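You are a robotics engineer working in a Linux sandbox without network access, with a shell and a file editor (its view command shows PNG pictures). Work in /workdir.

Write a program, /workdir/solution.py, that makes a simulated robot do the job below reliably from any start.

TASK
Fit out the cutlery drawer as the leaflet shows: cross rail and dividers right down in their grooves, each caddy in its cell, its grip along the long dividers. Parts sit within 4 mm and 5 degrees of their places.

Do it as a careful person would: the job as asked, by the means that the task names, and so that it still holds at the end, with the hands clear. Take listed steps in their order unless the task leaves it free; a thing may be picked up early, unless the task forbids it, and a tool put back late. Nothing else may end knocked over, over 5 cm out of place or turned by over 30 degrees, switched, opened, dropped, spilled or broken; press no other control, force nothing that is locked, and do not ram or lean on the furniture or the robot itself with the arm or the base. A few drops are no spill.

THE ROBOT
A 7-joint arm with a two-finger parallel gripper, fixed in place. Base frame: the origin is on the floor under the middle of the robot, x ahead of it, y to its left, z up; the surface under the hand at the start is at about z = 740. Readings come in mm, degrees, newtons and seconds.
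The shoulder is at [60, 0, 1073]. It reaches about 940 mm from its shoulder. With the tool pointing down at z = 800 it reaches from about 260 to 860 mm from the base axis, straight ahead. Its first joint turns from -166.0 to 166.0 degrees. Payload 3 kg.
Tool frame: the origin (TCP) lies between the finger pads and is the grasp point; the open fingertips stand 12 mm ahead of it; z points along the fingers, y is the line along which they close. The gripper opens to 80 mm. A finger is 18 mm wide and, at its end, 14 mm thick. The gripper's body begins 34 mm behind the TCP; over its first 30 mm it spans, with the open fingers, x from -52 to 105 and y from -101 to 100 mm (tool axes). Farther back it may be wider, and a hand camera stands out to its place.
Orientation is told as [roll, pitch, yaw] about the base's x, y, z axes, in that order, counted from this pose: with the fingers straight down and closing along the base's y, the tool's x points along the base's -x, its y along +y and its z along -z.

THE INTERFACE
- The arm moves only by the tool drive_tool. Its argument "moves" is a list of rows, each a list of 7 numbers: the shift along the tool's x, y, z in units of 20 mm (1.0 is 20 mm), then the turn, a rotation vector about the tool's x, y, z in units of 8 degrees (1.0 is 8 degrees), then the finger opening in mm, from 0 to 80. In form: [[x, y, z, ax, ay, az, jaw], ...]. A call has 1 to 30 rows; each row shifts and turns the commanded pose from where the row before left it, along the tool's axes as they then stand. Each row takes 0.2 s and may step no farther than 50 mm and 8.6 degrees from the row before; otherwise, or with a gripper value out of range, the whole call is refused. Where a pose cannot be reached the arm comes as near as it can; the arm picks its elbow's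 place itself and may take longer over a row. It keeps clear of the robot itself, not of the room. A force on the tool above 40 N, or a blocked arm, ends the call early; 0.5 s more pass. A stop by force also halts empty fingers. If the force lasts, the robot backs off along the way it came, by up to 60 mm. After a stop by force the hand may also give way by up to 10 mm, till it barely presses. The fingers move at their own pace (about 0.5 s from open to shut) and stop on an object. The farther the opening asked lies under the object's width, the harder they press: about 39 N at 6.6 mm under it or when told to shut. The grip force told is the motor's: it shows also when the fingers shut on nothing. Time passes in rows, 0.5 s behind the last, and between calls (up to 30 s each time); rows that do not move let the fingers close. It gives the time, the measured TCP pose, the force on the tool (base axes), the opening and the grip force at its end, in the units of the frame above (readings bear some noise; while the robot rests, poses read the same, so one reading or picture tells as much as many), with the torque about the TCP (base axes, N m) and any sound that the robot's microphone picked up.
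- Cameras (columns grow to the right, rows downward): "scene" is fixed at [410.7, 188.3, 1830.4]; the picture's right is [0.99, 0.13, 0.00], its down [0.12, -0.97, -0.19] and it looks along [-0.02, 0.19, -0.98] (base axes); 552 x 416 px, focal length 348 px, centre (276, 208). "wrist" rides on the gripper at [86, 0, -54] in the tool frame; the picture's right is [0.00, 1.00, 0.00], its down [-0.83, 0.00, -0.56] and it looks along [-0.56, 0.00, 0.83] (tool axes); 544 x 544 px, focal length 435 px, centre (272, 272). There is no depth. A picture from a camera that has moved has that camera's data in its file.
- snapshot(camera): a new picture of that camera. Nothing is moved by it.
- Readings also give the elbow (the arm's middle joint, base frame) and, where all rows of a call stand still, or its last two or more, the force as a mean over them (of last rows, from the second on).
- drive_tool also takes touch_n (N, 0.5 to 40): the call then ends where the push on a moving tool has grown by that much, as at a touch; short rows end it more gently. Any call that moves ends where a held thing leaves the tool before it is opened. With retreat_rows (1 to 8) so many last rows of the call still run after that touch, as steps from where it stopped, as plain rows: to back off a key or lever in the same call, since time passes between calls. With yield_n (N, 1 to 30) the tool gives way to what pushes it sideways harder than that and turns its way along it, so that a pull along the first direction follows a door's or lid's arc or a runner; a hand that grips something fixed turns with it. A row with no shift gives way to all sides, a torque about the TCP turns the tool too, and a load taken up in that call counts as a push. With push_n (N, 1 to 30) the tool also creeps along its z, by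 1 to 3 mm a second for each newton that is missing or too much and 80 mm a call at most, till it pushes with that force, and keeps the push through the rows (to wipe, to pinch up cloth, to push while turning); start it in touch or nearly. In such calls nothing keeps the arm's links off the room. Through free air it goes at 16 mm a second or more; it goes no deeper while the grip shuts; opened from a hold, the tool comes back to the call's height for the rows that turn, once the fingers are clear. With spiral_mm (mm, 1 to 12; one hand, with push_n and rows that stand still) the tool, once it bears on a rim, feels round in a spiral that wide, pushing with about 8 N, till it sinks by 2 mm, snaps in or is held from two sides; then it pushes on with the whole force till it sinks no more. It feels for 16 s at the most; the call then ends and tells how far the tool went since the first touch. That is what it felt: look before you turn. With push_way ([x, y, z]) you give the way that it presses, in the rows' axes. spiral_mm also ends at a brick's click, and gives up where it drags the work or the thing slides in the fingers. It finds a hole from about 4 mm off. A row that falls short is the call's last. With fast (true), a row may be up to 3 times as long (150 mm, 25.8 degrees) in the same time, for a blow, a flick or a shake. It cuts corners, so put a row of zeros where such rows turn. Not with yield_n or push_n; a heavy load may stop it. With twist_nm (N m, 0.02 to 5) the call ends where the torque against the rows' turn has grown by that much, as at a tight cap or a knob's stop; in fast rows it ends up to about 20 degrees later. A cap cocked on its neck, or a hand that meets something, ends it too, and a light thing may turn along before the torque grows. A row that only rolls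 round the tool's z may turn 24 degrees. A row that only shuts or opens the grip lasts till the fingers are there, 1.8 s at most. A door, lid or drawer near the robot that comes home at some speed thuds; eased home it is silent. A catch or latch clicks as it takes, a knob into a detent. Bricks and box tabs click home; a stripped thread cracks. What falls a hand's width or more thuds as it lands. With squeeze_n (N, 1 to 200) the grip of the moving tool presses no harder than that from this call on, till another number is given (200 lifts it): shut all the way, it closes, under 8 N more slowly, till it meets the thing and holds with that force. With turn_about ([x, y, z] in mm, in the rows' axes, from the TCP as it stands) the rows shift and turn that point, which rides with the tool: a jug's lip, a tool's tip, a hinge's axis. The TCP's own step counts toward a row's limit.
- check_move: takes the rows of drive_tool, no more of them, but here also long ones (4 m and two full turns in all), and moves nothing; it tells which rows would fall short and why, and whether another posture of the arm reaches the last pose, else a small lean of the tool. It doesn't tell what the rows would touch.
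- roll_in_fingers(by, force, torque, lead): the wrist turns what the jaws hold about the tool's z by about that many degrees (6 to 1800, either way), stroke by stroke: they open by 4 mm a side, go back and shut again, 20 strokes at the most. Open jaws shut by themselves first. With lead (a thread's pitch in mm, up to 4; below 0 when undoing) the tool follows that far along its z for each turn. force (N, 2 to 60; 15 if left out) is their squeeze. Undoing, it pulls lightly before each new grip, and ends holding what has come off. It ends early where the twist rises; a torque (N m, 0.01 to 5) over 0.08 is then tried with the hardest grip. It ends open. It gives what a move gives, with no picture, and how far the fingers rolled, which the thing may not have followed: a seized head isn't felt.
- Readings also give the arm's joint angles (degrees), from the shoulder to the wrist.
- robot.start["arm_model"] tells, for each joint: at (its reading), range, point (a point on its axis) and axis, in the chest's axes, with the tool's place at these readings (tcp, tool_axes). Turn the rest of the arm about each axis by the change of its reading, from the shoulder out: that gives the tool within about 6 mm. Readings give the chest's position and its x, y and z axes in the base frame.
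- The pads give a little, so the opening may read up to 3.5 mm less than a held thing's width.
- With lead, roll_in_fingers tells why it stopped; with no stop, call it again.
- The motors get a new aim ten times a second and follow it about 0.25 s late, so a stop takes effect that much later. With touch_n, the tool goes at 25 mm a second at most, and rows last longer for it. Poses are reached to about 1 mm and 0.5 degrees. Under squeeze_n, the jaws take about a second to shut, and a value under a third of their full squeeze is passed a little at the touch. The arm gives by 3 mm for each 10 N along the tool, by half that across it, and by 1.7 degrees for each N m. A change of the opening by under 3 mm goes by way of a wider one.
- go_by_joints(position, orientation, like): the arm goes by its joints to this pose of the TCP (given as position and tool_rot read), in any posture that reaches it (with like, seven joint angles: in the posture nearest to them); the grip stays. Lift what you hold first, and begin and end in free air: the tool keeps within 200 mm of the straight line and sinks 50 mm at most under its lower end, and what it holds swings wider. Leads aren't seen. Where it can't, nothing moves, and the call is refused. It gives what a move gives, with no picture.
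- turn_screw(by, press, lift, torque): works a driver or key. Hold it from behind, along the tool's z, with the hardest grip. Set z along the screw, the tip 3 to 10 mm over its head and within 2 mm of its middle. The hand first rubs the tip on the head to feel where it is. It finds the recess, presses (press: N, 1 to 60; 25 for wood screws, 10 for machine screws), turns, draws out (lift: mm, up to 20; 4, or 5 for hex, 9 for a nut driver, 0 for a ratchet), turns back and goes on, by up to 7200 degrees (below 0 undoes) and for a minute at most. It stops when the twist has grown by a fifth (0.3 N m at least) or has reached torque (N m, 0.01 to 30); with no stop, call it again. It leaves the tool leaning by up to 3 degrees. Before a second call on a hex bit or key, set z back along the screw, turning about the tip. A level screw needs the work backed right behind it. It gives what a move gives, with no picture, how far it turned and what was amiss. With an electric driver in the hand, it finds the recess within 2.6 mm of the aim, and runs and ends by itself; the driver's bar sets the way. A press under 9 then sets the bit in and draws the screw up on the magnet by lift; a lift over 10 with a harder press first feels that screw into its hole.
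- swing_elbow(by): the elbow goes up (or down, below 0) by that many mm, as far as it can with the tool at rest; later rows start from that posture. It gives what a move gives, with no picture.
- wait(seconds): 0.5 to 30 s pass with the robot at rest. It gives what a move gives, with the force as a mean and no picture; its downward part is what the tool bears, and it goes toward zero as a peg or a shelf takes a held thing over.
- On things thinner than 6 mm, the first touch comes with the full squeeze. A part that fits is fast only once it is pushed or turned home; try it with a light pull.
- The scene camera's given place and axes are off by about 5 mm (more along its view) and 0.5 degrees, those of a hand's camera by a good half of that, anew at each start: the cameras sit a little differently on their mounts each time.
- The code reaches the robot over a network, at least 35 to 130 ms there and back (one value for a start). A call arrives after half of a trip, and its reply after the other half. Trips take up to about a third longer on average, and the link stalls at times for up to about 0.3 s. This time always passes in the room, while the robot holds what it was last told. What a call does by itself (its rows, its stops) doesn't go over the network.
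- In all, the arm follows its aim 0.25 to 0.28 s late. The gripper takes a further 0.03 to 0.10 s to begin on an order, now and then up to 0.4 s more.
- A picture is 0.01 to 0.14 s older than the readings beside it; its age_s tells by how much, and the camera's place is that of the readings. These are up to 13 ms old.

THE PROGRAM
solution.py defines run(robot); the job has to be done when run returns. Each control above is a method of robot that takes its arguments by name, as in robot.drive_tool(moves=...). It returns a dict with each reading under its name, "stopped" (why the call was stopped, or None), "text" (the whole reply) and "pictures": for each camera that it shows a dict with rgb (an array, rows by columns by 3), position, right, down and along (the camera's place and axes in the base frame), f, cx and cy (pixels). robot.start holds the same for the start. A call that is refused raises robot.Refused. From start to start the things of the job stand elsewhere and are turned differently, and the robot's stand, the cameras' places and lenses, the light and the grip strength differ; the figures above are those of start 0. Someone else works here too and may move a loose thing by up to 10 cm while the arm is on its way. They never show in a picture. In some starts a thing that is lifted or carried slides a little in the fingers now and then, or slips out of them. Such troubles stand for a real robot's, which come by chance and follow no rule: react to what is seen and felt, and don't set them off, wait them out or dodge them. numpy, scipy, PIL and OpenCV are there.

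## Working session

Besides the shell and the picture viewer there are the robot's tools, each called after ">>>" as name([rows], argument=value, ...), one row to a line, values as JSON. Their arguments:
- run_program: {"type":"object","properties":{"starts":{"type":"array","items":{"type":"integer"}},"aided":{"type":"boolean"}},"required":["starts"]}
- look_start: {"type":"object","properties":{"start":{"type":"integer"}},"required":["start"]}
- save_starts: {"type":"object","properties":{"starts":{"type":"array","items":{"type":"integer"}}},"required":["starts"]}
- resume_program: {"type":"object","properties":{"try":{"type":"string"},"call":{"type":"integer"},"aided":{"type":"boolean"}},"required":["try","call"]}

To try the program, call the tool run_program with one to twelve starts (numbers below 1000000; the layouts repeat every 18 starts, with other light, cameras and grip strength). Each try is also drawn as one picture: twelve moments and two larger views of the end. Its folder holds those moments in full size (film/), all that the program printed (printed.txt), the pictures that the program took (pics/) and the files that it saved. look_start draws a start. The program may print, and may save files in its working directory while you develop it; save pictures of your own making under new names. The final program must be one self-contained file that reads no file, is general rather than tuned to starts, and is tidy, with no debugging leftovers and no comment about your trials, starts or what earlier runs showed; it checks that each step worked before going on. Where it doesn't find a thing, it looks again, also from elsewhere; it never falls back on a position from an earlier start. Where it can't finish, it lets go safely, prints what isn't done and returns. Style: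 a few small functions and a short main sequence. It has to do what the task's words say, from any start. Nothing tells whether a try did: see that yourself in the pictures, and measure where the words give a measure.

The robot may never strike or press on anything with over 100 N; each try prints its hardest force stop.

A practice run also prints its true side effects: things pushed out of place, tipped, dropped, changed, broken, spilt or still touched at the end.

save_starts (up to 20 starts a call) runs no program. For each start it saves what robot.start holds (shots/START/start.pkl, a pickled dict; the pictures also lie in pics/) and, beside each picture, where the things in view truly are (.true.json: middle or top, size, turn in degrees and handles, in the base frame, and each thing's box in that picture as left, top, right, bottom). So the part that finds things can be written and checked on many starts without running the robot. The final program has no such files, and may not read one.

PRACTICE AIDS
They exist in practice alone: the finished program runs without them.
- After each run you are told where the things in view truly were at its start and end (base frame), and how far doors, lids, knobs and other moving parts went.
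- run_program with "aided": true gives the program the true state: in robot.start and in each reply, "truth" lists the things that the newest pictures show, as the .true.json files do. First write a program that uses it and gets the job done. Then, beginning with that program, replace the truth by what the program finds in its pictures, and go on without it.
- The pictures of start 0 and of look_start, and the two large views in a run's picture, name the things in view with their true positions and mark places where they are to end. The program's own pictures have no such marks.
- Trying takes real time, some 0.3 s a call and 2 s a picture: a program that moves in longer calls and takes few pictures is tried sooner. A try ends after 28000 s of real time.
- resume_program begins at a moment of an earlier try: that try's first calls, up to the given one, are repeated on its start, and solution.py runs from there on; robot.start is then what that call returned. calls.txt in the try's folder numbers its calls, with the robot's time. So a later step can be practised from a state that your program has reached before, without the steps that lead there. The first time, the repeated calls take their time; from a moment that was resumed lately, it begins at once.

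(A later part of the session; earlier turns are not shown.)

```bash
cd /workdir; cat src/a_vision.py
```

```text
"""Fit out the cutlery drawer: cross rail, long dividers, short dividers, caddies.

Every thing is a set of boxes whose edges are matched against the pictures.
Poses are 4x4 matrices in the base frame; units are mm, degrees and newtons.
"""
import contextlib
import functools
import itertools

import cv2
import numpy as np
from scipy import fft
from scipy.spatial.transform import Rotation


# ---------------------------------------------------------------- poses

def pose(xyz=(0, 0, 0), yaw=0, pitch=0, roll=0):
    T = np.eye(4)
    T[:3, :3] = Rotation.from_euler("xyz", [roll, pitch, yaw], degrees=True).as_matrix()
    T[:3, 3] = xyz
    return T


def motion(v):
    """The pose(s) given by a shift and a rotation vector, six numbers each."""
    v = np.asarray(v, float)
    T = np.tile(np.eye(4), v.shape[:-1] + (1, 1))
    T[..., :3, :3] = Rotation.from_rotvec(v[..., 3:], degrees=True).as_matrix()
    T[..., :3, 3] = v[..., :3]
    return T


def offset(A, B):
    """The shift and rotation vector that take pose A to pose B, in A's axes."""
    T = inv(A) @ B
    return np.r_[T[:3, 3], Rotation.from_matrix(T[:3, :3]).as_rotvec(degrees=True)]


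def apply(T, points):
    return np.swapaxes(T[..., :3, :3] @ np.swapaxes(points, -1, -2) + T[..., :3, 3:], -1, -2)


def heading(T):
    return np.degrees(np.arctan2(T[1, 0], T[0, 0]))


def tilt(T):
    return np.degrees(np.arccos(np.clip(T[..., 2, 2], -1, 1)))


def raised(T, dz):
    return pose((0, 0, dz)) @ T


inv = np.linalg.inv
norm = np.linalg.norm
HALF_TURN = pose(yaw=180)
UPSIDE_DOWN = pose((0, 0, 50), roll=180)


# ---------------------------------------------------------------- shapes

class Shape:
    """Boxes (x0, x1, y0, y1, z0, z1), and points along the edges of their union.

    Levels are the heights of its tops, ignore tells the edges that don't show
    while it stands, and seams are heights where the real thing is smooth.
    """

    def __init__(self, name, boxes, levels=(), ignore=None, seams=()):
        self.name, self.levels = name, levels
        self.boxes = np.sort(np.array(boxes, float).reshape(-1, 3, 2)).transpose(0, 2, 1)
        self.low, self.high = self.boxes[:, 0].min(0), self.boxes[:, 1].max(0)
        samples = []
        for (lo, hi), axis, i, j in itertools.product(self.boxes, range(3), (0, 1), (0, 1)):
            count = max(3, int((hi - lo)[axis] / 3))
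            for t in (np.arange(count) + 0.5) / count:
                samples.append([lo + (hi - lo) * np.roll([t, i, j], axis), np.eye(3)[axis]])
        points, along = np.array(samples).transpose(1, 0, 2)
        filled = sum(self.contains(points + i * np.roll(along, 1, 1) + j * np.roll(along, 2, 1))
                     for i in (-0.05, 0.05) for j in (-0.05, 0.05))
        keep = (filled % 2 == 1) & ~np.isin(points[:, 2], seams) & ~(ignore(*points.T) if ignore else np.False_)
        self.points, self.along = points[keep], along[keep]
        self.centre, self.radius = (self.low + self.high) / 2, norm(self.high - self.low) / 2
        self.whole = Shape(name, boxes, levels, seams=seams) if ignore else self

    def contains(self, points):
        p = points[:, None]
        return ((p > self.boxes[:, 0]) & (p < self.boxes[:, 1])).all(2).any(1)

    def hides(self, points, eye):
        """Which points are hidden from the eye by this shape, all in the shape's frame."""
        ray = (eye - points).T / norm(eye - points, axis=1) + 1e-9
        a, b = (np.ascontiguousarray(self.boxes.transpose(1, 2, 0))[..., None] - points.T.copy()[:, None]) / ray[:, None]
        return (np.maximum(a, b).min(0) - np.minimum(a, b).max(0).clip(0) > 0.3).any(0)


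PITCH, RAIL_Y, SHORT_Y, CELL_Y = 66, 68, -40, 103     # the drawer's grid; its front is at -y
FLOOR, RIM, PANEL, BOARD = 8.5, 61.8, 84.5, 9         # heights over the table


def spans(end, gaps):
    """The stretches of -end..end that are left between 9 mm gaps."""
    return np.r_[-end, np.add.outer(gaps, [-4.5, 4.5]).ravel(), end].reshape(-1, 2)


def drawer_boxes():
    boxes = [(-140, 140, -146, 146, 0, FLOOR), (-147, 147, -164, -146, 0, PANEL)]
    for s in (-1, 1):
        boxes += [(132 * s, 140 * s, -146, 146, FLOOR, RIM), (-140, 140, 138 * s, 146 * s, FLOOR, RIM)]
        boxes += [(*x, 134.2 * s, 139 * s, FLOOR, RIM) for x in spans(132, [-PITCH, 0, PITCH])]
        boxes += [(128.2 * s, 133 * s, *y, FLOOR, RIM) for y in spans(138, [SHORT_Y, RAIL_Y])]
    return boxes


# A part's x runs along its length (a caddy's: along its grip); its origin is the middle of its foot.
DRAWER = Shape("drawer", drawer_boxes(), (RIM, PANEL, FLOOR), lambda x, y, z: z < 3)
RAIL = Shape("cross rail", [(-131.2, 131.2, -4, 4, 0, 24.7)]
             + [(*x, -4, 4, 24.7, 50) for x in spans(131.2, [-PITCH, 0, PITCH])], (50,),
             lambda x, y, z: z < 17)
LONG = Shape("long divider", [(-137.2, 137.2, -2, 2, 25.5, 50), (-137.2, SHORT_Y - 4.5, -4, 4, 0, 50),
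                              (SHORT_Y - 4.5, SHORT_Y + 4.5, -2, 2, 0, 50),
                              (SHORT_Y + 4.5, RAIL_Y - 4.7, -4, 4, 0, 50),
                              (RAIL_Y - 4.7, RAIL_Y + 4.7, -4, 4, 25.5, 50),
                              (RAIL_Y + 4.7, 137.2, -4, 4, 0, 50)], (50,), lambda x, y, z: z < 17)
SHORT = Shape("short divider", [(-30.2, 30.2, -4, 4, 0, 50)], (50,), lambda x, y, z: z < 17)
CADDY = Shape("caddy", [(-27.4, 27.4, -25.4, 25.4, 2, 8), (-26, 26, -2, 2, 8, 52)]
              + [(-29.4, 29.4, 25.4 * s, 27.4 * s, 20, 34) for s in (-1, 1)]
              + [(27.4 * s, 29.4 * s, -27.4, 27.4, 20, 34) for s in (-1, 1)]
              + [(26 * s, 27.4 * s, -25.4, 25.4, 8, 20) for s in (-1, 1)]
              + [(-27.4, 27.4, 24 * s, 25.4 * s, 8, 20) for s in (-1, 1)], (34, 52),
              lambda x, y, z: (z > 2) & (z < 22) | (abs(x) > 22) & (abs(y) > 20), seams=(8, 20))


class Thing:
    def __init__(self, shape, T, colour=None):
        self.shape, self.T, self.colour = shape, T, colour

    def middle(self):
        return apply(self.T, self.shape.centre[None])[0]

    def lowest(self):
        return apply(self.T, self.shape.whole.points)[:, 2].min()

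    def touches(self, other):
        return norm(self.middle() - other.middle()) < self.shape.radius + other.shape.radius and any(
            a.shape.contains(apply(inv(a.T) @ b.T, b.shape.whole.points)).any() for a, b in ((self, other), (other, self)))


# ---------------------------------------------------------------- pictures

def edge_field(image):
    """Edge strength (0 to 1) with the doubled angle of the edge's normal, as complex numbers."""
    gx, gy = (cv2.Sobel(image, cv2.CV_32F, *d, scale=1 / 8) for d in ((1, 0), (0, 1)))
    field = ((gx + 1j * gy) ** 2).sum(2)
    return field / (abs(field) + 0.15 ** 2)


def blurred(field, sigma):
    return cv2.GaussianBlur(field.real.copy(), (0, 0), sigma) + 1j * cv2.GaussianBlur(field.imag.copy(), (0, 0), sigma)


def sample(image, uv):
    uv = (uv - 0.5).astype(np.float32)
    return cv2.remap(image, uv[..., 0], uv[..., 1], cv2.INTER_CUBIC, borderMode=cv2.BORDER_REPLICATE)


class View:
    """A picture, its camera, the camera's error on its mount, and what rides in front of it."""

    def __init__(self, picture, mount=np.eye(4), riders=()):
        self.rgb = np.asarray(picture["rgb"], np.float32)
        self.image = cv2.GaussianBlur(np.sqrt(self.rgb * (100 / self.rgb.mean()) + 4), (0, 0), 0.7)
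        self.f, self.centre = picture["f"], np.array([picture["cx"], picture["cy"]])
        self.stated = pose(picture["position"])
        self.stated[:3, :3] = Rotation.from_matrix(
            np.array([picture["right"], picture["down"], picture["along"]]).T).as_matrix()
        self.T, self.riders = self.stated @ mount, list(riders)
        self.field = edge_field(self.image)
        self.blurred = functools.cache(functools.partial(blurred, self.field))
        self.redness = 2 * np.log(self.image[..., 0] / self.image[..., 1])

    def project(self, points, camera=None):
        p = apply(inv(self.T if camera is None else camera), points)
        return p[..., :2] / p[..., 2:].clip(1) * self.f + self.centre

    def pixels(self, points):
        """Rows and columns of points; -1 or the picture's size for those outside it."""
        u, v = np.moveaxis(np.floor(self.project(points)).astype(int).clip(-1, self.rgb.shape[1::-1]), -1, 0)
        return v, u

    def sees(self, points, things=()):
        uv = self.project(points)
        seen = ((uv > 5) & (uv < np.array(self.rgb.shape[1::-1]) - 5)).all(1)
        for thing in [*self.riders, *things]:
            local = apply(inv(thing.T), np.vstack([points[seen], self.T[:3, 3]]))
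            seen[seen] = ~thing.shape.hides(local[:-1], local[-1])
        return seen

    def edges_of(self, thing, others=()):
        """The thing's edge points that are in plain view, and a second point 1 mm along each edge."""
        a, b = thing.shape.points, thing.shape.points + thing.shape.along
        length = norm(self.project(apply(thing.T, b)) - self.project(apply(thing.T, a)), axis=1)
        scale = self.f / norm(apply(thing.T, a) - self.T[:3, 3], axis=1)
        seen = self.sees(apply(thing.T, a), [thing, *others]) & (length > 0.25 * scale)
        return a[seen], b[seen]

    def trace(self, thing, others, reach):
        """Seeks the picture's edges within reach pixels of the thing's: points, pixels, normals, weights."""
        a, b = self.edges_of(thing, others)
        if not len(a):
            return a, np.zeros((0, 2)), np.zeros((0, 2)), np.zeros(0)
        uv = self.project(apply(thing.T, a))
        along = self.project(apply(thing.T, b)) - uv
        along /= norm(along, axis=1)[:, None]
        normal = along[:, ::-1] * [-1, 1]
        steps = np.arange(-reach - 1, reach + 1.1, 0.5)
        line = uv[:, None] + steps[:, None] * normal[:, None]
        profile = sum(sample(self.image, line + k * along[:, None]) for k in (-1.5, 0, 1.5)) / 3
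        slope = norm(profile[:, 2:] - profile[:, :-2], axis=2)
        before, here, after, steps = slope[:, :-2], slope[:, 1:-1], slope[:, 2:], steps[2:-2]
        peaks = here * (here > before) * (here >= after) * (here > 0.12)
        best = np.arange(len(a)), (peaks * np.exp(-(steps / reach) ** 2)).argmax(1)
        shift = steps[best[1]] + ((after - before) / (8 * here - 4 * before - 4 * after).clip(1e-6))[best].clip(-1, 1)
        return a, uv + shift[:, None] * normal, normal, (peaks[best] / 0.5).clip(0, 1)


# ---------------------------------------------------------------- matching

def scan(views, shape, foot, centre, radius, cell=1.5, count=6):
    """The likeliest level poses of a shape that stands at height foot within radius of centre."""
    size = fft.next_fast_len(int(2 * (radius + norm(shape.high[:2])) / cell))
    axis = (np.arange(size) - size // 2) * cell
    xy = np.stack(np.meshgrid(axis, axis), -1)
    layers = []
    for level in shape.levels:
        plane = np.dstack([xy + centre[:2], np.full((size, size), foot + level)])
        field, shown = 0, 0
        for view in views:
            seen = view.sees(plane[::4, ::4].reshape(-1, 3)).reshape(plane[::4, ::4].shape[:2])
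            seen = seen.repeat(4, 0).repeat(4, 1)[:size, :size]
            field, shown = field + seen * edge_field(sample(view.image, view.project(plane))), shown + seen
        on_level = (abs(shape.points[:, 2] - level) < 0.1) & (shape.along[:, 2] == 0)
        layers.append((fft.fft2((field / shown.clip(1)).astype(np.complex64)),
                       shape.points[on_level, :2] @ [1, 1j], shape.along[on_level, :2] @ [1j, -1]))
    best, best_yaw = np.zeros((size, size)), np.zeros((size, size))
    for yaw in np.arange(0, 360 if shape is DRAWER else 180, min(5, np.degrees(1.5 * cell / shape.high[0]))):
        turn, spectrum = np.exp(1j * np.radians(yaw)), 0
        for field, points, normals in layers:
            template, at = np.zeros((size, size), np.complex64), np.round(points * turn / cell)
            np.add.at(template, (at.imag.astype(int), at.real.astype(int)), (normals * turn) ** 2)
            spectrum = spectrum + field * fft.fft2(template).conj()
        score = fft.ifft2(spectrum).real
        best_yaw[score > best] = yaw
        best = np.maximum(best, score)
    peak = (best == cv2.dilate(best, np.ones((7, 7)))) & (best > 0) & (norm(xy, axis=2) < radius)
    order = np.argsort(-best[peak])[:count]
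    return [pose((*(p + centre[:2]), foot), yaw) for p, yaw in zip(xy[peak][order], best_yaw[peak][order])]


def wander(views, thing, spread, others=(), blurs=(4, 3, 2, 1.5, 1, 1)):
    """Random search for a better pose, within about spread (mm, degrees) of the thing's."""
    rng, spread = np.random.default_rng(0), np.array(spread, float)
    pivot = pose((0, 0, thing.shape.levels[0]))
    for blur in blurs:
        steps = rng.normal(size=(500, 6)) * spread
        steps[0] = 0
        poses, score = thing.T @ pivot @ motion(steps) @ inv(pivot), np.zeros(len(steps))
        for view in views:
            a, b = view.edges_of(thing, others)
            a, b = a[::len(a) // 150 + 1], b[::len(a) // 150 + 1]
            uv = view.project(apply(poses, a))
            along = (view.project(apply(poses, b)) - uv) @ [1, 1j]
            u, v = (uv.astype(int).clip(0, np.array(view.rgb.shape[1::-1]) - 1)).transpose(2, 0, 1)
            score -= (view.blurred(blur)[v, u] * along.conj() / along).real.sum(1)
        order = np.argsort(-score)
        thing.T, spread = poses[order[0]], 0.4 * spread + 0.4 * steps[order[:15]].std(0)


def fit(views, thing, spread, others=(), reaches=(4, 3, 2, 2), mount_spread=None):
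    """Least-squares fit of the thing's pose, and with mount_spread also of the camera's mount.

    Returns the share of the thing's visible edges that the pictures bear out.
    """
    start = thing.T
    spread = np.r_[spread, mount_spread or [1e-6] * 6]
    free = np.flatnonzero(spread > 1e-5)
    for reach in reaches:
        traces = [view.trace(thing, others, reach) for view in views]
        weight = np.concatenate([trace[3] for trace in traces])
        if len(weight) < 12:
            return 0

        def misses(x):
            T, shift = thing.T @ motion(x[:6]), motion(x[6:])
            return np.concatenate([((view.project(apply(T, points), view.T @ shift) - uv) * normal).sum(1)
                                   for view, (points, uv, normal, _) in zip(views, traces)])

        x, miss = np.zeros(12), misses(np.zeros(12))
        J = np.array([(misses(0.01 * np.eye(12)[k]) - miss) / 0.01 for k in free]).T
        drift = np.r_[offset(start, thing.T), offset(views[0].stated, views[0].T)][free]
        for _ in range(6):
            w = weight / (1 + ((miss + J @ x[free]) / (reach / 4)) ** 2)
            x[free] = -np.linalg.solve(J.T * w @ J + np.diag(spread[free] ** -2.0),
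                                       J.T * w @ miss + drift / spread[free] ** 2)
        thing.T = thing.T @ motion(x[:6])
        for view in views:
            view.T = view.T @ motion(x[6:])
    return np.mean((abs(miss + J @ x[free]) < 0.9) * np.sqrt(weight))
```

```bash
cd /workdir; cat src/b_arm.py src/c_find.py
```

```text
# ---------------------------------------------------------------- the arm
# The hand's frame lies at the TCP and stands upright when the fingers point down:
# the wrist camera sits at its -x and looks towards its +x.

SHOULDER, TABLE = np.array([60, 0, 1073]), 740
TOOL_AXES = np.array([-1, 1, -1, -1, 1, -1])
CAMERA = pose((-86.4, 0, 54.4), yaw=90, roll=145.84)
FINGER = Shape("finger", [(-11, 11, -1, 20, -13, 10), (-13, 13, 2, 32, 10, 45)])


class Trouble(Exception):
    """A step did not work."""


class Hopeless(Exception):
    """Trying again won't help."""


def bearing(point):
    return np.degrees(np.arctan2(point[1] - SHOULDER[1], point[0] - SHOULDER[0]))


def lean(H):
    """The rotation vector by which a hand pose leans from the upright."""
    return np.degrees(np.array([-H[1, 2], H[0, 2], 0]) / np.sinc(tilt(H) / 180))


def twist(H):
    """How far a hand pose is turned about its own axis from the middle of the wrist's range."""
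    return (heading(motion([0, 0, 0, *-lean(H)]) @ H) - bearing(H[:3, 3]) + 135) % 360 - 180


def reachable(H, slack=0):
    up = H[:3, 2]
    arm = H[:3, 3] + 207 * up - SHOULDER
    return (225 < np.hypot(arm @ up, norm(np.cross(arm, up)) - 88) < 706 + slack
            and norm((H[:3, 3] - SHOULDER)[:2]) > 250 and abs(twist(H)) < 156 + slack)


def between(A, B, step, turn=8.3):
    """Hand poses on the way from A to B, at most step mm and turn degrees apart."""
    a, b = (np.r_[H[:3, 3], lean(H), twist(H) + bearing(H[:3, 3]) + 45] for H in (A, B))
    count = int(max(norm((b - a)[:3]) / step, (norm((b - a)[3:6]) + abs(b - a)[6]) / turn)) + 1
    return [motion(v[:6]) @ pose(yaw=v[6]) for v in np.linspace(a, b, count + 1)[1:]]


def fingers(H, jaw, shape=FINGER):
    return [Thing(shape, H @ pose(yaw=turn) @ pose((0, jaw / 2, 0))) for turn in (0, 180)]


class Arm:
    """Hand poses are told as the wrist camera has them; the pose readings are put right to match."""

    def __init__(self, robot):
        self.robot, self.jaw, self.mount, self.gaps = robot, 80, np.eye(4), [np.zeros(6)]
        self.note(robot.start)
        self.aim = self.home = self.H

    def note(self, reading):
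        self.told = pose(reading["position"], *reading["tool_rot"][::-1])
        gap = np.median(self.gaps, 0)
        self.H = pose(self.told[:3, 3]) @ motion(gap) @ pose(-self.told[:3, 3]) @ self.told
        self.wrench = np.array([reading.get("mean force", reading["ft_force"]), reading["wrist_torque"]])
        self.width, self.stopped = reading["gripper_width"], reading["stopped"]

    def rows(self, path, rest=0):
        rows = [offset(a, b) * TOOL_AXES / [20, 20, 20, 8, 8, 8] for a, b in zip([self.aim, *path], path)]
        return [[*map(float, row), float(self.jaw)] for row in rows + [np.zeros(6)] * rest]

    def can_follow(self, poses):
        path = [H for A, B in zip([self.aim, *poses], poses) for H in between(A, B, 400, 40)]
        return "would fall short" not in self.robot.check_move(moves=self.rows(path[:30]))

    def drive(self, path, rest=2, **options):
        """Leads the aim through a list of hand poses and rests; False if the robot stopped early."""
        rows = self.rows(path, rest)
        for first in range(0, len(rows), 30):
            self.note(self.robot.drive_tool(moves=rows[first:first + 30], **options))
            if self.stopped:
                self.aim = self.H
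                return False
        self.aim = [self.aim, *path][-1]
        return True

    def move(self, H, step=45, **options):
        self.aim = self.H
        return self.drive(between(self.H, H, step), **options)

    def go(self, H, exact=False, step=45):
        """Moves through free air."""
        for _ in range(4):
            if not self.move(H, step):
                raise Trouble(f"the arm was stopped: {self.stopped}")
            miss = offset(self.H, H)
            if norm(miss[:3]) < (0.9 if exact else 8) and norm(miss[3:]) < (0.45 if exact else 3):
                return
        if norm(miss[:3]) > 8 or norm(miss[3:]) > 3:
            raise Trouble("the arm can't reach its aim")

    def set_jaw(self, jaw):
        self.jaw = jaw
        self.drive([], rest=3)

    def snap(self):
        view = View(self.robot.snapshot(camera="wrist")["pictures"]["wrist"], self.mount)
        view.hand = view.stated @ inv(CAMERA)
        view.riders = fingers(view.hand, self.width)
        self.gaps.append(offset(pose(self.told[:3, 3]), view.hand @ inv(self.told) @ pose(self.told[:3, 3])))
        return view

    def look(self, point, distance, turn, slope):
        """A picture of a point from that far, heading turn degrees off the arm's own way and slope degrees down."""
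        changes = sorted(itertools.product(range(-120, 121, 10), range(-40, 31, 5)), key=lambda way: abs(way[0]) / 3 + abs(way[1]))
        poses = (pose(point, bearing(point) + turn + more, pitch=max(35, slope + steeper) - 55.8)
                 @ pose(-distance * CAMERA[:3, 2] - CAMERA[:3, 3]) for more, steeper in changes)
        H = next(filter(reachable, poses), self.H)
        self.go(H)
        return self.snap()


# ---------------------------------------------------------------- finding things

def drawer_guesses(arm):
    """Poses that the scene camera suggests for the drawer, from pictures with the arm in different places."""
    ahead = bearing(arm.home[:3, 3])
    for side in (0, -50, 50, -25):
        if side:
            arm.move(pose(SHOULDER, ahead + side) @ pose((400, 0, 80), 45))
        scene = View(arm.robot.snapshot(camera="scene")["pictures"]["scene"])
        guesses = scan([scene], DRAWER, TABLE, SHOULDER, 900, cell=4, count=2)
        yield from (T for T in guesses if norm((T[:3, 3] - SHOULDER)[:2]) > 350 and abs(bearing(T[:3, 3]) - ahead) < 55)


def examine(arm, guess, placed):
    """The drawer, if it is near a guessed pose. The same pictures tell how the wrist camera sits on its mount."""
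    middle = guess[:3, 3] + [0, 0, RIM / 2]
    views = [arm.look(middle, 400, 0, 85)]
    found = []
    for turn in (np.eye(4), HALF_TURN):
        drawer = Thing(DRAWER, guess @ turn)
        wander(views, drawer, [10, 10, 4, 0, 0, 1.5], blurs=(8, 6, 4, 3, 2, 1.5))
        inside = [Thing(part.shape, drawer.T @ part.T) for part in placed]
        found.append((fit(views, drawer, [5, 5, 5, 0, 0, 2], inside), drawer, inside))
    quality, drawer, inside = max(found, key=lambda option: option[0])
    if quality > 0.55:
        views += [arm.look(middle, *spot) for spot in ((330, -80, 65), (330, 0, 58), (330, 90, 60), (360, 175, 70))]
        quality = fit(views, drawer, [9, 9, 9, 0, 0, 3], inside, reaches=(12, 8, 6, 4, 3, 2, 2),
                      mount_spread=[3, 3, 3, 0.3, 0.3, 0.3])
    if quality <= 0.55:
        raise Trouble("this isn't the drawer")
    drawer.redness = redness(views, drawer)
    arm.mount = inv(views[0].stated) @ views[0].T
    return drawer


def find_drawer(arm, placed, guesses):
    for guess in itertools.chain(guesses, drawer_guesses(arm)):
        with contextlib.suppress(Trouble):
            return examine(arm, guess, placed)
    raise Trouble("the drawer isn't found")


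def redness(views, thing, others=()):
    """How much more red than green a thing is, by the middle of what is in view of it."""
    shape = thing.shape
    core = shape.centre + (shape.points - shape.centre) * (0.95 if shape is DRAWER else 0.8)
    core = apply(thing.T, core[shape.points[:, 2] == RIM] if shape is DRAWER else core)
    values = np.concatenate([view.redness[view.pixels(core[view.sees(core, others)])] for view in views])
    return np.median(values) if len(values) else 0


# How surely a redness, counted from the drawer's, is of each colour.
TINTS = {"wood": ([-0.12, 0], [0, 1]), "white": ([-0.45, -0.35, -0.12, -0.06], [0, 1, 1, 0]), "green": ([-0.45, -0.35], [1, 0])}


def facing(drawer):
    """The drawer's pose, turned so that its y points away from the robot and towards the leaflet."""
    return drawer.T if (drawer.T[:3, 3] - SHOULDER) @ drawer.T[:3, 1] > 0 else drawer.T @ HALF_TURN


def over_drawer(drawer, point, margin):
    x, y, _ = apply(inv(drawer.T), point[None])[0]
    return abs(x) < 140 + margin and -164 - margin < y < 146 + margin


class Search:
    """Looks for parts of one shape and of the given colours in pictures of one spot, apart from the known things."""

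    def __init__(self, views, shape, colours, spot, known):
        self.views, self.shape, self.spot, self.known = views, shape, spot, list(known)
        self.drawer, self.table = known[0], known[0].T[2, 3]
        self.chance = np.random.default_rng(0)
        self.probe = self.chance.permutation(len(shape.whole.points))[:60]
        self.colours = [np.pad(sum(np.interp(view.redness - self.drawer.redness, *TINTS[colour]) for colour in colours), (0, 1))
                        for view in views]

    def edge_maps(self, reach):
        """For each view and each of 12 directions, how strong an unexplained edge lies within reach pixels."""
        disc = cv2.getStructuringElement(cv2.MORPH_ELLIPSE, (2 * reach + 1,) * 2)
        maps = []
        for view in self.views:
            explained = np.zeros(view.field.shape, np.uint8)
            for thing in self.known:
                points, _ = view.edges_of(Thing(thing.shape.whole, thing.T), self.known)
                explained[view.pixels(apply(thing.T, points))] = 1
            field = blurred(view.field * (1 - cv2.dilate(explained, np.ones((5, 5)))), 1)
            strength, turn = abs(field), np.angle(-field)
            layers = (strength * np.exp(4 * np.cos(turn - k * np.pi / 6) - 4) for k in range(12))
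            maps.append(np.array([np.pad(cv2.blur(cv2.dilate(layer, disc), (reach, reach)), (0, 1)) for layer in layers]))
        return maps

    def support(self, maps, a, b):
        """How well each view bears out edges at points a that run towards points b."""
        turns = (np.round(np.angle((view.project(b) - view.project(a)) @ [1, 1j]) * 12 / np.pi) for view in self.views)
        return np.array([layers[(turn.astype(int) % 12, *view.pixels(a))].mean(-1)
                         for view, layers, turn in zip(self.views, maps, turns)])

    def rate(self, maps, poses):
        """How well poses of the shape agree with the edges and colours in the pictures."""
        points, along, centre = self.shape.whole.points[self.probe], self.shape.whole.along[self.probe], self.shape.centre
        core = apply(poses, centre + 0.8 * (points - centre))
        colour = np.max([colours[view.pixels(core)].mean(-1) for view, colours in zip(self.views, self.colours)], 0)
        return colour * self.support(maps, apply(poses, points), apply(poses, points + along)).mean(0)

    def lines(self):
        """The straight edges in space on which the views agree best, as pairs of ends."""
        heights = self.table + np.array([(h, h + d) for h in range(0, 140, 2) for d in range(-72, 73, 3)])
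        maps, found, least = self.edge_maps(1), [], 20 + self.shape.radius / 5
        for view, colours in zip(self.views, self.colours):
            grey = cv2.normalize(view.image.sum(2), None, 0, 255, cv2.NORM_MINMAX, cv2.CV_8U)
            for ends in cv2.createLineSegmentDetector(quant=1).detect(grey)[0].reshape(-1, 2, 2) + 0.5:
                u, v = ends.mean(0).astype(int)
                rays = np.c_[(ends - view.centre) / view.f, [1, 1]] @ view.T[:3, :3].T
                a, b = (view.T[:3, 3] + rays[k] * (heights[:, [k]] - view.T[2, 3]) / rays[k, 2] for k in (0, 1))
                length = norm(b - a, axis=1)
                slope = abs(b - a)[:, 2] / length
                keep = (length > least) & (length < 2 * self.shape.radius) & (slope < 0.35)
                keep &= (norm((a + b) / 2 - self.spot, axis=1) < 260) & (apply(inv(facing(self.drawer)), a)[:, 1] < 260)
                if keep.any() and colours[max(v - 3, 0):v + 4, max(u - 3, 0):u + 4].max() > 0.7:
                    points = np.linspace(a[keep], b[keep], 10, axis=1)
                    score = self.support(maps, points, points + (b - a)[keep, None] / 100).mean(0) - 0.3 * slope[keep]
                    best = score.argmax()
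                    found.append((score[best] * min(length[keep][best], 3 * least) ** 0.5, points[best, [0, -1]]))
        return [ends for _, ends in sorted(found, key=lambda line: -line[0])[:90]]

    def laid_along(self, maps, a, b, count=1500):
        """The best pose of those that lay some edge of the shape along the line from a to b."""
        shape, run = self.shape.whole, (b - a) / norm(b - a)
        pick = self.chance.integers(len(shape.points), size=count)
        x = shape.along[pick] * self.chance.choice([-1, 1], (count, 1))
        own = np.tile(np.eye(4), (count, 1, 1))
        own[:, :3] = np.stack([x, np.roll(x, 1, 1), abs(np.roll(x, 2, 1)), shape.points[pick]], 2)
        line = pose((a + b) / 2, np.degrees(np.arctan2(run[1], run[0])), -np.degrees(np.arcsin(run[2])))
        poses = line @ motion(np.outer(self.chance.uniform(-180, 180, count), np.eye(6)[3])) @ inv(own)
        foot = apply(poses, shape.points[self.probe])[..., 2].min(1) - self.table
        return poses[(self.rate(maps, poses) * (foot > -5) * (foot < 90)).argmax()]

    def study(self, T, standing):
        """The part that best explains the pictures near pose T, with how well it does so."""
        shape, size = self.shape, self.shape.high[0]
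        if not standing:
            spread, hold = [3, 2, 2, 6, 100 / size, 100 / size], [9, 9, 9, 20, 9, 9]
        elif shape is CADDY:
            spread, hold = [2, 2, 4, 6, 6, 3], [5, 5, 5, 8, 8, 5]
        else:
            spread, hold = [4, 1.5, 1, 0, 0, 30 / size], [5, 5, 2, 0.3, 0.3, 2]
        turns = [np.eye(4), pose(yaw=90)] if shape is CADDY else [np.eye(4)] if shape is SHORT else [
            turn @ flip for turn in (np.eye(4), HALF_TURN) for flip in [np.eye(4), UPSIDE_DOWN][:1 if standing else 2]]
        found = []
        for kind, turn in itertools.product([shape] if size < 50 else [RAIL, LONG], turns):
            part = Thing(kind if standing else kind.whole, T @ turn)
            wander(self.views, part, spread, self.known, blurs=(2.5, 2, 1.5, 1, 1))
            part.quality, part.shape = fit(self.views, part, hold, self.known, reaches=(3, 2, 2)), kind
            found.append(part)
        part = max(found, key=lambda part: part.quality)
        tint = redness(self.views, part, self.known) - self.drawer.redness
        part.colour = "green" if tint < -0.4 else "white" if tint < -0.08 else "wood"
        return part

    def sunk(self, T):
        """Whether much of the shape in pose T would be inside the drawer's wood."""
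        return DRAWER.contains(apply(inv(self.drawer.T) @ T, self.shape.whole.points[self.probe])).mean() > 0.4

    def best_of(self, poses, standing):
        """The parts that turn out to be at some of the guessed poses."""
        found = []
        while len(poses):
            tries, maps = [], self.edge_maps(1)
            for T in poses[np.argsort(-self.rate(self.edge_maps(3), poses))]:
                if len(tries) == (4 if standing or self.shape.radius > 50 else 12):
                    break
                if not self.sunk(T) and not any(norm(offset(T, other)) < 12 for other in tries):
                    tries.append(T)
            parts = [self.study(T, standing) for T in tries]
            for part in parts:
                part.rating = self.rate(maps, part.T[None])[0]
                part.merit = part.quality * part.rating
            part = max(parts, key=lambda part: part.merit, default=None)
            if not part or part.merit < (0.22 if standing or self.shape is not CADDY else 0.17) or part.quality < 0.5:
                break
            by_leaflet = apply(inv(facing(self.drawer)), part.middle()[None])[0, 1] > 215
            if standing or part.merit > 0.35 or not by_leaflet:
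                found.append(part)
            self.known.append(part)
            poses = poses[norm(apply(poses, part.shape.centre[None])[:, 0] - part.middle(), axis=1) > 15]
        return found

    def upright(self, inside):
        """Guesses at where parts stand, in or against the drawer or else away from it."""
        poses = scan(self.views, self.shape, self.table + (6 if self.shape is CADDY else BOARD), self.spot, 280, count=600)
        return [T for T in poses if over_drawer(self.drawer, T[:3, 3], 8) == inside]

    def standing(self):
        """The parts that stand on the table or on a board."""
        return self.best_of(np.array(self.upright(inside=False)), True)

    def lying(self, guesses):
        """The parts that lie or stand anyhow."""
        maps = self.edge_maps(3)
        along_lines = [self.laid_along(maps, *ends) for ends in self.lines()]
        return self.best_of(np.array([*guesses, *self.upright(inside=True), *along_lines]), False)
```

```bash
cd /workdir; cat src/c_seat.py src/d_grips.py
```

```text
# ---------------------------------------------------------------- putting a part in by feel

class Seating:
    """Lowers a held part into its home. Places and loads are told for the two ends of its foot."""

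    def __init__(self, arm, shape, home, grip):
        self.arm, self.shape, self.home, self.grip, self.half = arm, shape, home, grip, shape.high[0]
        self.rim = 50 if shape is SHORT else RIM - FLOOR
        self.margin = 2 + self.half / 70
        self.want, self.trim = np.array([[0, 0, self.rim + self.margin + 2]] * 2), np.zeros((2, 3))

    def hand(self):
        a, b = self.want + self.trim
        _, yaw, rise = np.degrees((b - a) / (2 * self.half))
        return self.home @ pose((a + b) / 2, yaw, -rise) @ inv(self.grip)

    def step(self):
        """Goes to the wanted place, feels the loads, and gives way to those from the side."""
        arm, corners = self.arm, np.array([[-self.half, 0, 0], [self.half, 0, 0]])
        arm.drive([self.hand()], rest=4, touch_n=20)
        T = inv(self.home) @ arm.H @ self.grip
        self.at = apply(T, corners) - corners
        force, torque = (arm.wrench - self.free) @ self.home[:3, :3]
        torque = 1000 * torque + np.cross(apply(inv(self.home), arm.H[None, :3, 3])[0] - T[:3, 3], force)
        self.load = force / 2 + np.outer([-1, 1], [0, torque[2], -torque[1]]) / (2 * max(self.half, 100))
        self.side = np.c_[[force[0]] * 2, self.load[:, 1]] * [abs(force[0]) > 1.5, abs(self.load[:, 1]).max() > 0.9]
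        miss = self.want - self.at
        miss[:, 0] = miss[:, 0].mean()
        self.want[:, :2] += (self.side * [0.15, 0.3]).clip(-0.7, 0.7)
        if not self.side.any() and self.load[:, 2].sum() < 1:
            self.trim += 0.6 * miss * (abs(miss).max(0) > [0.55, 0.55, 1])

    def sink(self, ends, depth, edges=()):
        """Lowers the given ends to a height; False where they meet something before."""
        for _ in range(40):
            height = self.want[ends, 2].max()
            below = max((edge + self.margin for edge in edges if edge - self.margin - 2 < height), default=height)
            if norm(self.side) < 3:
                self.want[ends, 2] = max(depth, height - np.clip(height - below, 1.5, 8))
            self.step()
            if self.load[ends, 2].max() > 0.9 + 0.5 * norm(self.side) + 0.9 * (self.half < 50):
                return False
            if self.at[ends, 2].max() < depth + 1.5:
                return True
        return False

    def work_in(self, ends, depth, edges=()):
        """Lowers the given ends; where they meet an edge, lifts them and tries a little beside."""
        start = self.want.copy()
        away = (0 in ends) - (1 in ends)
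        for along, across in TRIALS:
            if self.sink(ends, depth, edges) or self.at[:, 2].max() < 10:
                return
            if away:
                depth = min(depth, self.at[ends[0], 2] - self.margin)
            self.want[ends, 2] += 3.5
            self.step()
            self.want[:, 0] = start[:, 0] + along if not away else np.clip(self.want[:, 0] + 0.5 * away, -2.5, 2.5)
            self.want[ends, 1] = start[ends, 1] + across
            self.step()
        raise Trouble(f"the {self.shape.name} won't go in")

    def run(self):
        self.arm.go(self.hand())
        self.arm.drive([], rest=6)
        self.free = self.arm.wrench
        self.step()
        self.step()
        if self.shape is not CADDY:
            for end, away in ((0, 0.7), (1, -0.3)):
                self.want[:, 0] = away * self.half / 100
                self.work_in([end], self.rim - self.margin - 1.5)
        self.want[:, 0] = self.want[:, 0] / 2
        self.work_in([0, 1], -6, {LONG: [24.7, 0], CADDY: [self.rim, 50, 0]}.get(self.shape, [0]))
        self.want[:, 2] -= 1.5
        self.step()


TRIALS = [(along, across * size) for size in (0.7, 1.2, 1.8)
          for along, across in ((0, 1), (0, -1), (size, 0), (-size, 0), (size, -1), (-size, 1))]


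# ---------------------------------------------------------------- ways to hold a part

HAND = Shape("hand", [(-20, 20, -96, 96, 33, 40), (-27, 27, -104, 104, 40, 56), (-34, 34, -106, 106, 56, 100),
                      (-107, 55, -22, 22, 42, 100), (-55, 55, -55, 55, 100, 260)])
FINGERTIP = Shape("fingertip", [(-9, 9, 0, 15, -12, 8), (-10, 10, 3, 25, 8, 33)])
BUMP = Shape("bump", [(-9, 9, 0, 15, -16, -8)])
LEAFLET = Shape("leaflet", [(-300, 300, 0, 60, 0, 310)])
OPENING = {RAIL: 22, LONG: 22, SHORT: 22, CADDY: 13}
LANDMARKS = {RAIL: [-131, -PITCH, 0, PITCH, 131], LONG: [-137, SHORT_Y, 137], SHORT: [-30, 30], CADDY: [-26, 26]}


def clear(H, things):
    return not any(Thing(HAND, H).touches(thing) for thing in things)


def top_grips(shape):
    """Grips from above, fit for putting a part in, with a landmark in view: (cost, the part's pose in the hand)."""
    depths = {CADDY: (16, 7), SHORT: (17, 8)}.get(shape, (22, 15, 8))
    for turn, along, pitch, depth in itertools.product((0, 180), range(-100, 101, 4), range(-20, 21, 4), depths):
        marks = (np.array(LANDMARKS[shape]) - along) * np.cos(np.radians(turn))
        if (abs(along) < shape.high[0] - (27 if depth < 20 else 70) and abs(marks).min() > 15
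                and ((-70 < marks) & (marks < -8 - depth)).any()):
            yield abs(along) / 5 + abs(pitch) - depth, inv(pose((along, 0, shape.high[2] - depth), turn, pitch))


def pinches(shape):
    """Where the fingers can close on a part: (a frame with y along their closing, the width there)."""
    if shape is CADDY:
        for at in (-16, 0, 16):
            yield from ((pose((at, 0, 44)), 4), (pose((at, 0, 25)), 55), (pose((0, at, 25), 90), 59))
        return
    for at in np.linspace(-1, 1, 3 if shape is SHORT else 9) * (shape.high[0] - 14):
        yield from ((pose((at, 0, z)), 8) for z in (12, 38))
        yield from ((pose((at, y, 25), roll=90), 50) for y in (-2, 2))
    if shape is SHORT:
        yield from ((pose((0, y, z), 90), 60.5) for y in (-2, 2) for z in (8, 25, 42))


def any_grips(part):
    """All grips on a part as it lies: (cost, the hand's pose, the part's pose in the closed hand, the width)."""
    for (frame, width), turn, pitch, back in itertools.product(pinches(part.shape), (0, 180), range(0, 360, 10), (0, 10)):
        held = frame @ pose(yaw=turn, pitch=pitch) @ pose((0, 0, back))
        for roll in (0, -16, 16, -32, 32) if width < 5 else [0]:
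            H = part.T @ held @ pose(roll=roll)
            if tilt(H) < 95:
                yield tilt(H) + abs(roll) + back + norm(frame[:3, 3] - part.shape.centre) / 3, H, inv(held), width


def presses(part, yaw):
    """Upright hand poses that rest the shut fingertips on top of a part, near its middle first."""
    half = part.shape.high - part.shape.centre
    heights = half / abs(part.T[2, :3]).clip(1e-3)
    for along, across, turn in itertools.product((0, 0.45, -0.45, 0.75, -0.75), (0, 0.5, -0.5), (90, -90, 0, 180)):
        spot = part.shape.centre + [along * half[0], 14 * across, across * half[2]] * (heights > heights.min())
        yield pose(apply(part.T, spot[None])[0] + [0, 0, heights.min() + 12], yaw + turn)


def upright_stands(shape):
    """Poses in the drawer's frame where a part can stand to be gripped anew: on the front panel or the back wall."""
    ledges = (-154, PANEL), (141, RIM)
    if shape in (RAIL, LONG):
        return [pose((0, *ledge), yaw) for ledge in ledges for yaw in (0, 180)]
    flips = [np.eye(4), UPSIDE_DOWN][:1 if shape is CADDY else 2]
    return [pose((x, *ledge), yaw) @ flip for ledge in ledges for x in (-100, 33, 100) for yaw in range(0, 360, 30) for flip in flips]


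def halfway_stands(shape):
    """Where a part can rest between two turns: a long one on end against a side wall, another on its side on the panel."""
    x, y, _ = shape.high
    if shape in (RAIL, LONG):
        return [pose((122.8 * side, at, FLOOR), pitch=1.5 * side) @ pose(yaw=yaw, pitch=90 * end) @ pose((-x * end, 0, -25))
                for at in (14, -89) for side in (-1, 1) for yaw in (-90, 90) for end in (-1, 1)]
    middle, sides = (20, (0, 90, 180, 270)) if shape is CADDY else (25, (0, 180))
    return [pose((0, -154, PANEL + (x if turn % 180 else y)), yaw, roll=90) @ pose((0, 0, -middle), turn)
            for yaw in (-90, 90, 0, 180) for turn in sides]


def flat_stands(shape):
    """Where a long part can lie with room all round it: across a back corner of the drawer."""
    return [pose((96 * side, 101, RIM + 4), yaw - 45 * side, roll=roll) @ pose((0, 0, -25))
            for side in (-1, 1) for yaw in (0, 180) for roll in (-90, 90) if shape in (RAIL, LONG)]


def on_end(shape, T):
    return shape in (RAIL, LONG) and abs(T[2, 0]) > 0.9


def marks(view, shape, grip):
    """How many pixels the cross edges of a held part lie off their places."""
    part = Thing(shape.whole, view.hand @ grip)
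    points, uv, normal, weight = view.trace(part, (), 8)
    miss = ((view.project(apply(part.T, points)) - uv) * normal).sum(1)
    return {tuple(point): miss for point, miss, normal, weight in zip(points, miss, normal, weight)
            if abs(normal[1]) > 0.95 and weight > 0.3}


def in_hand(view, shape, grip):
    """The held part's pose in the hand as a picture shows it, sought ever farther from where it was gripped."""
    found, chance = [], np.random.default_rng(0)
    for drop in [0, *range(20)]:
        slide = motion([0, 0, -drop, 0, 0, 0] + chance.normal(size=6) * [1, 0, 0, 0, 1, 0] * min(drop, 3))
        part = Thing(shape.whole if shape is SHORT else shape, view.hand @ slide @ grip)
        wander([view], part, [2, 0.3, 2, 0, 2, 0], blurs=(6, 4, 3, 2))
        quality = fit([view], part, [3, 1, 3, 0, 3, 0], reaches=(8, 5, 4, 3))
        T = inv(view.hand) @ part.T
        misses = np.array([*marks(view, shape, T).values()])
        aside = abs((T @ inv(grip))[0, 3])
        found.append((quality + (abs(misses) < 1.5).sum() / (100 if shape is CADDY else 40) - aside / 25 - drop / 400, T))
    return max(found, key=lambda option: option[0])[1]


def held_flat(view, shape, grip):
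    """The pose in the hand of a divider that is held by its edges, as a picture shows it."""
    part = Thing(shape.whole, view.hand @ grip)
    wander([view], part, [2, 2, 0.5, 0, 0, 1.5], blurs=(6, 4, 3, 2))
    quality = fit([view], part, [3, 3, 1, 0.5, 0, 3], reaches=(8, 5, 4, 3))
    return inv(view.hand) @ part.T if quality > 0.5 else grip
```

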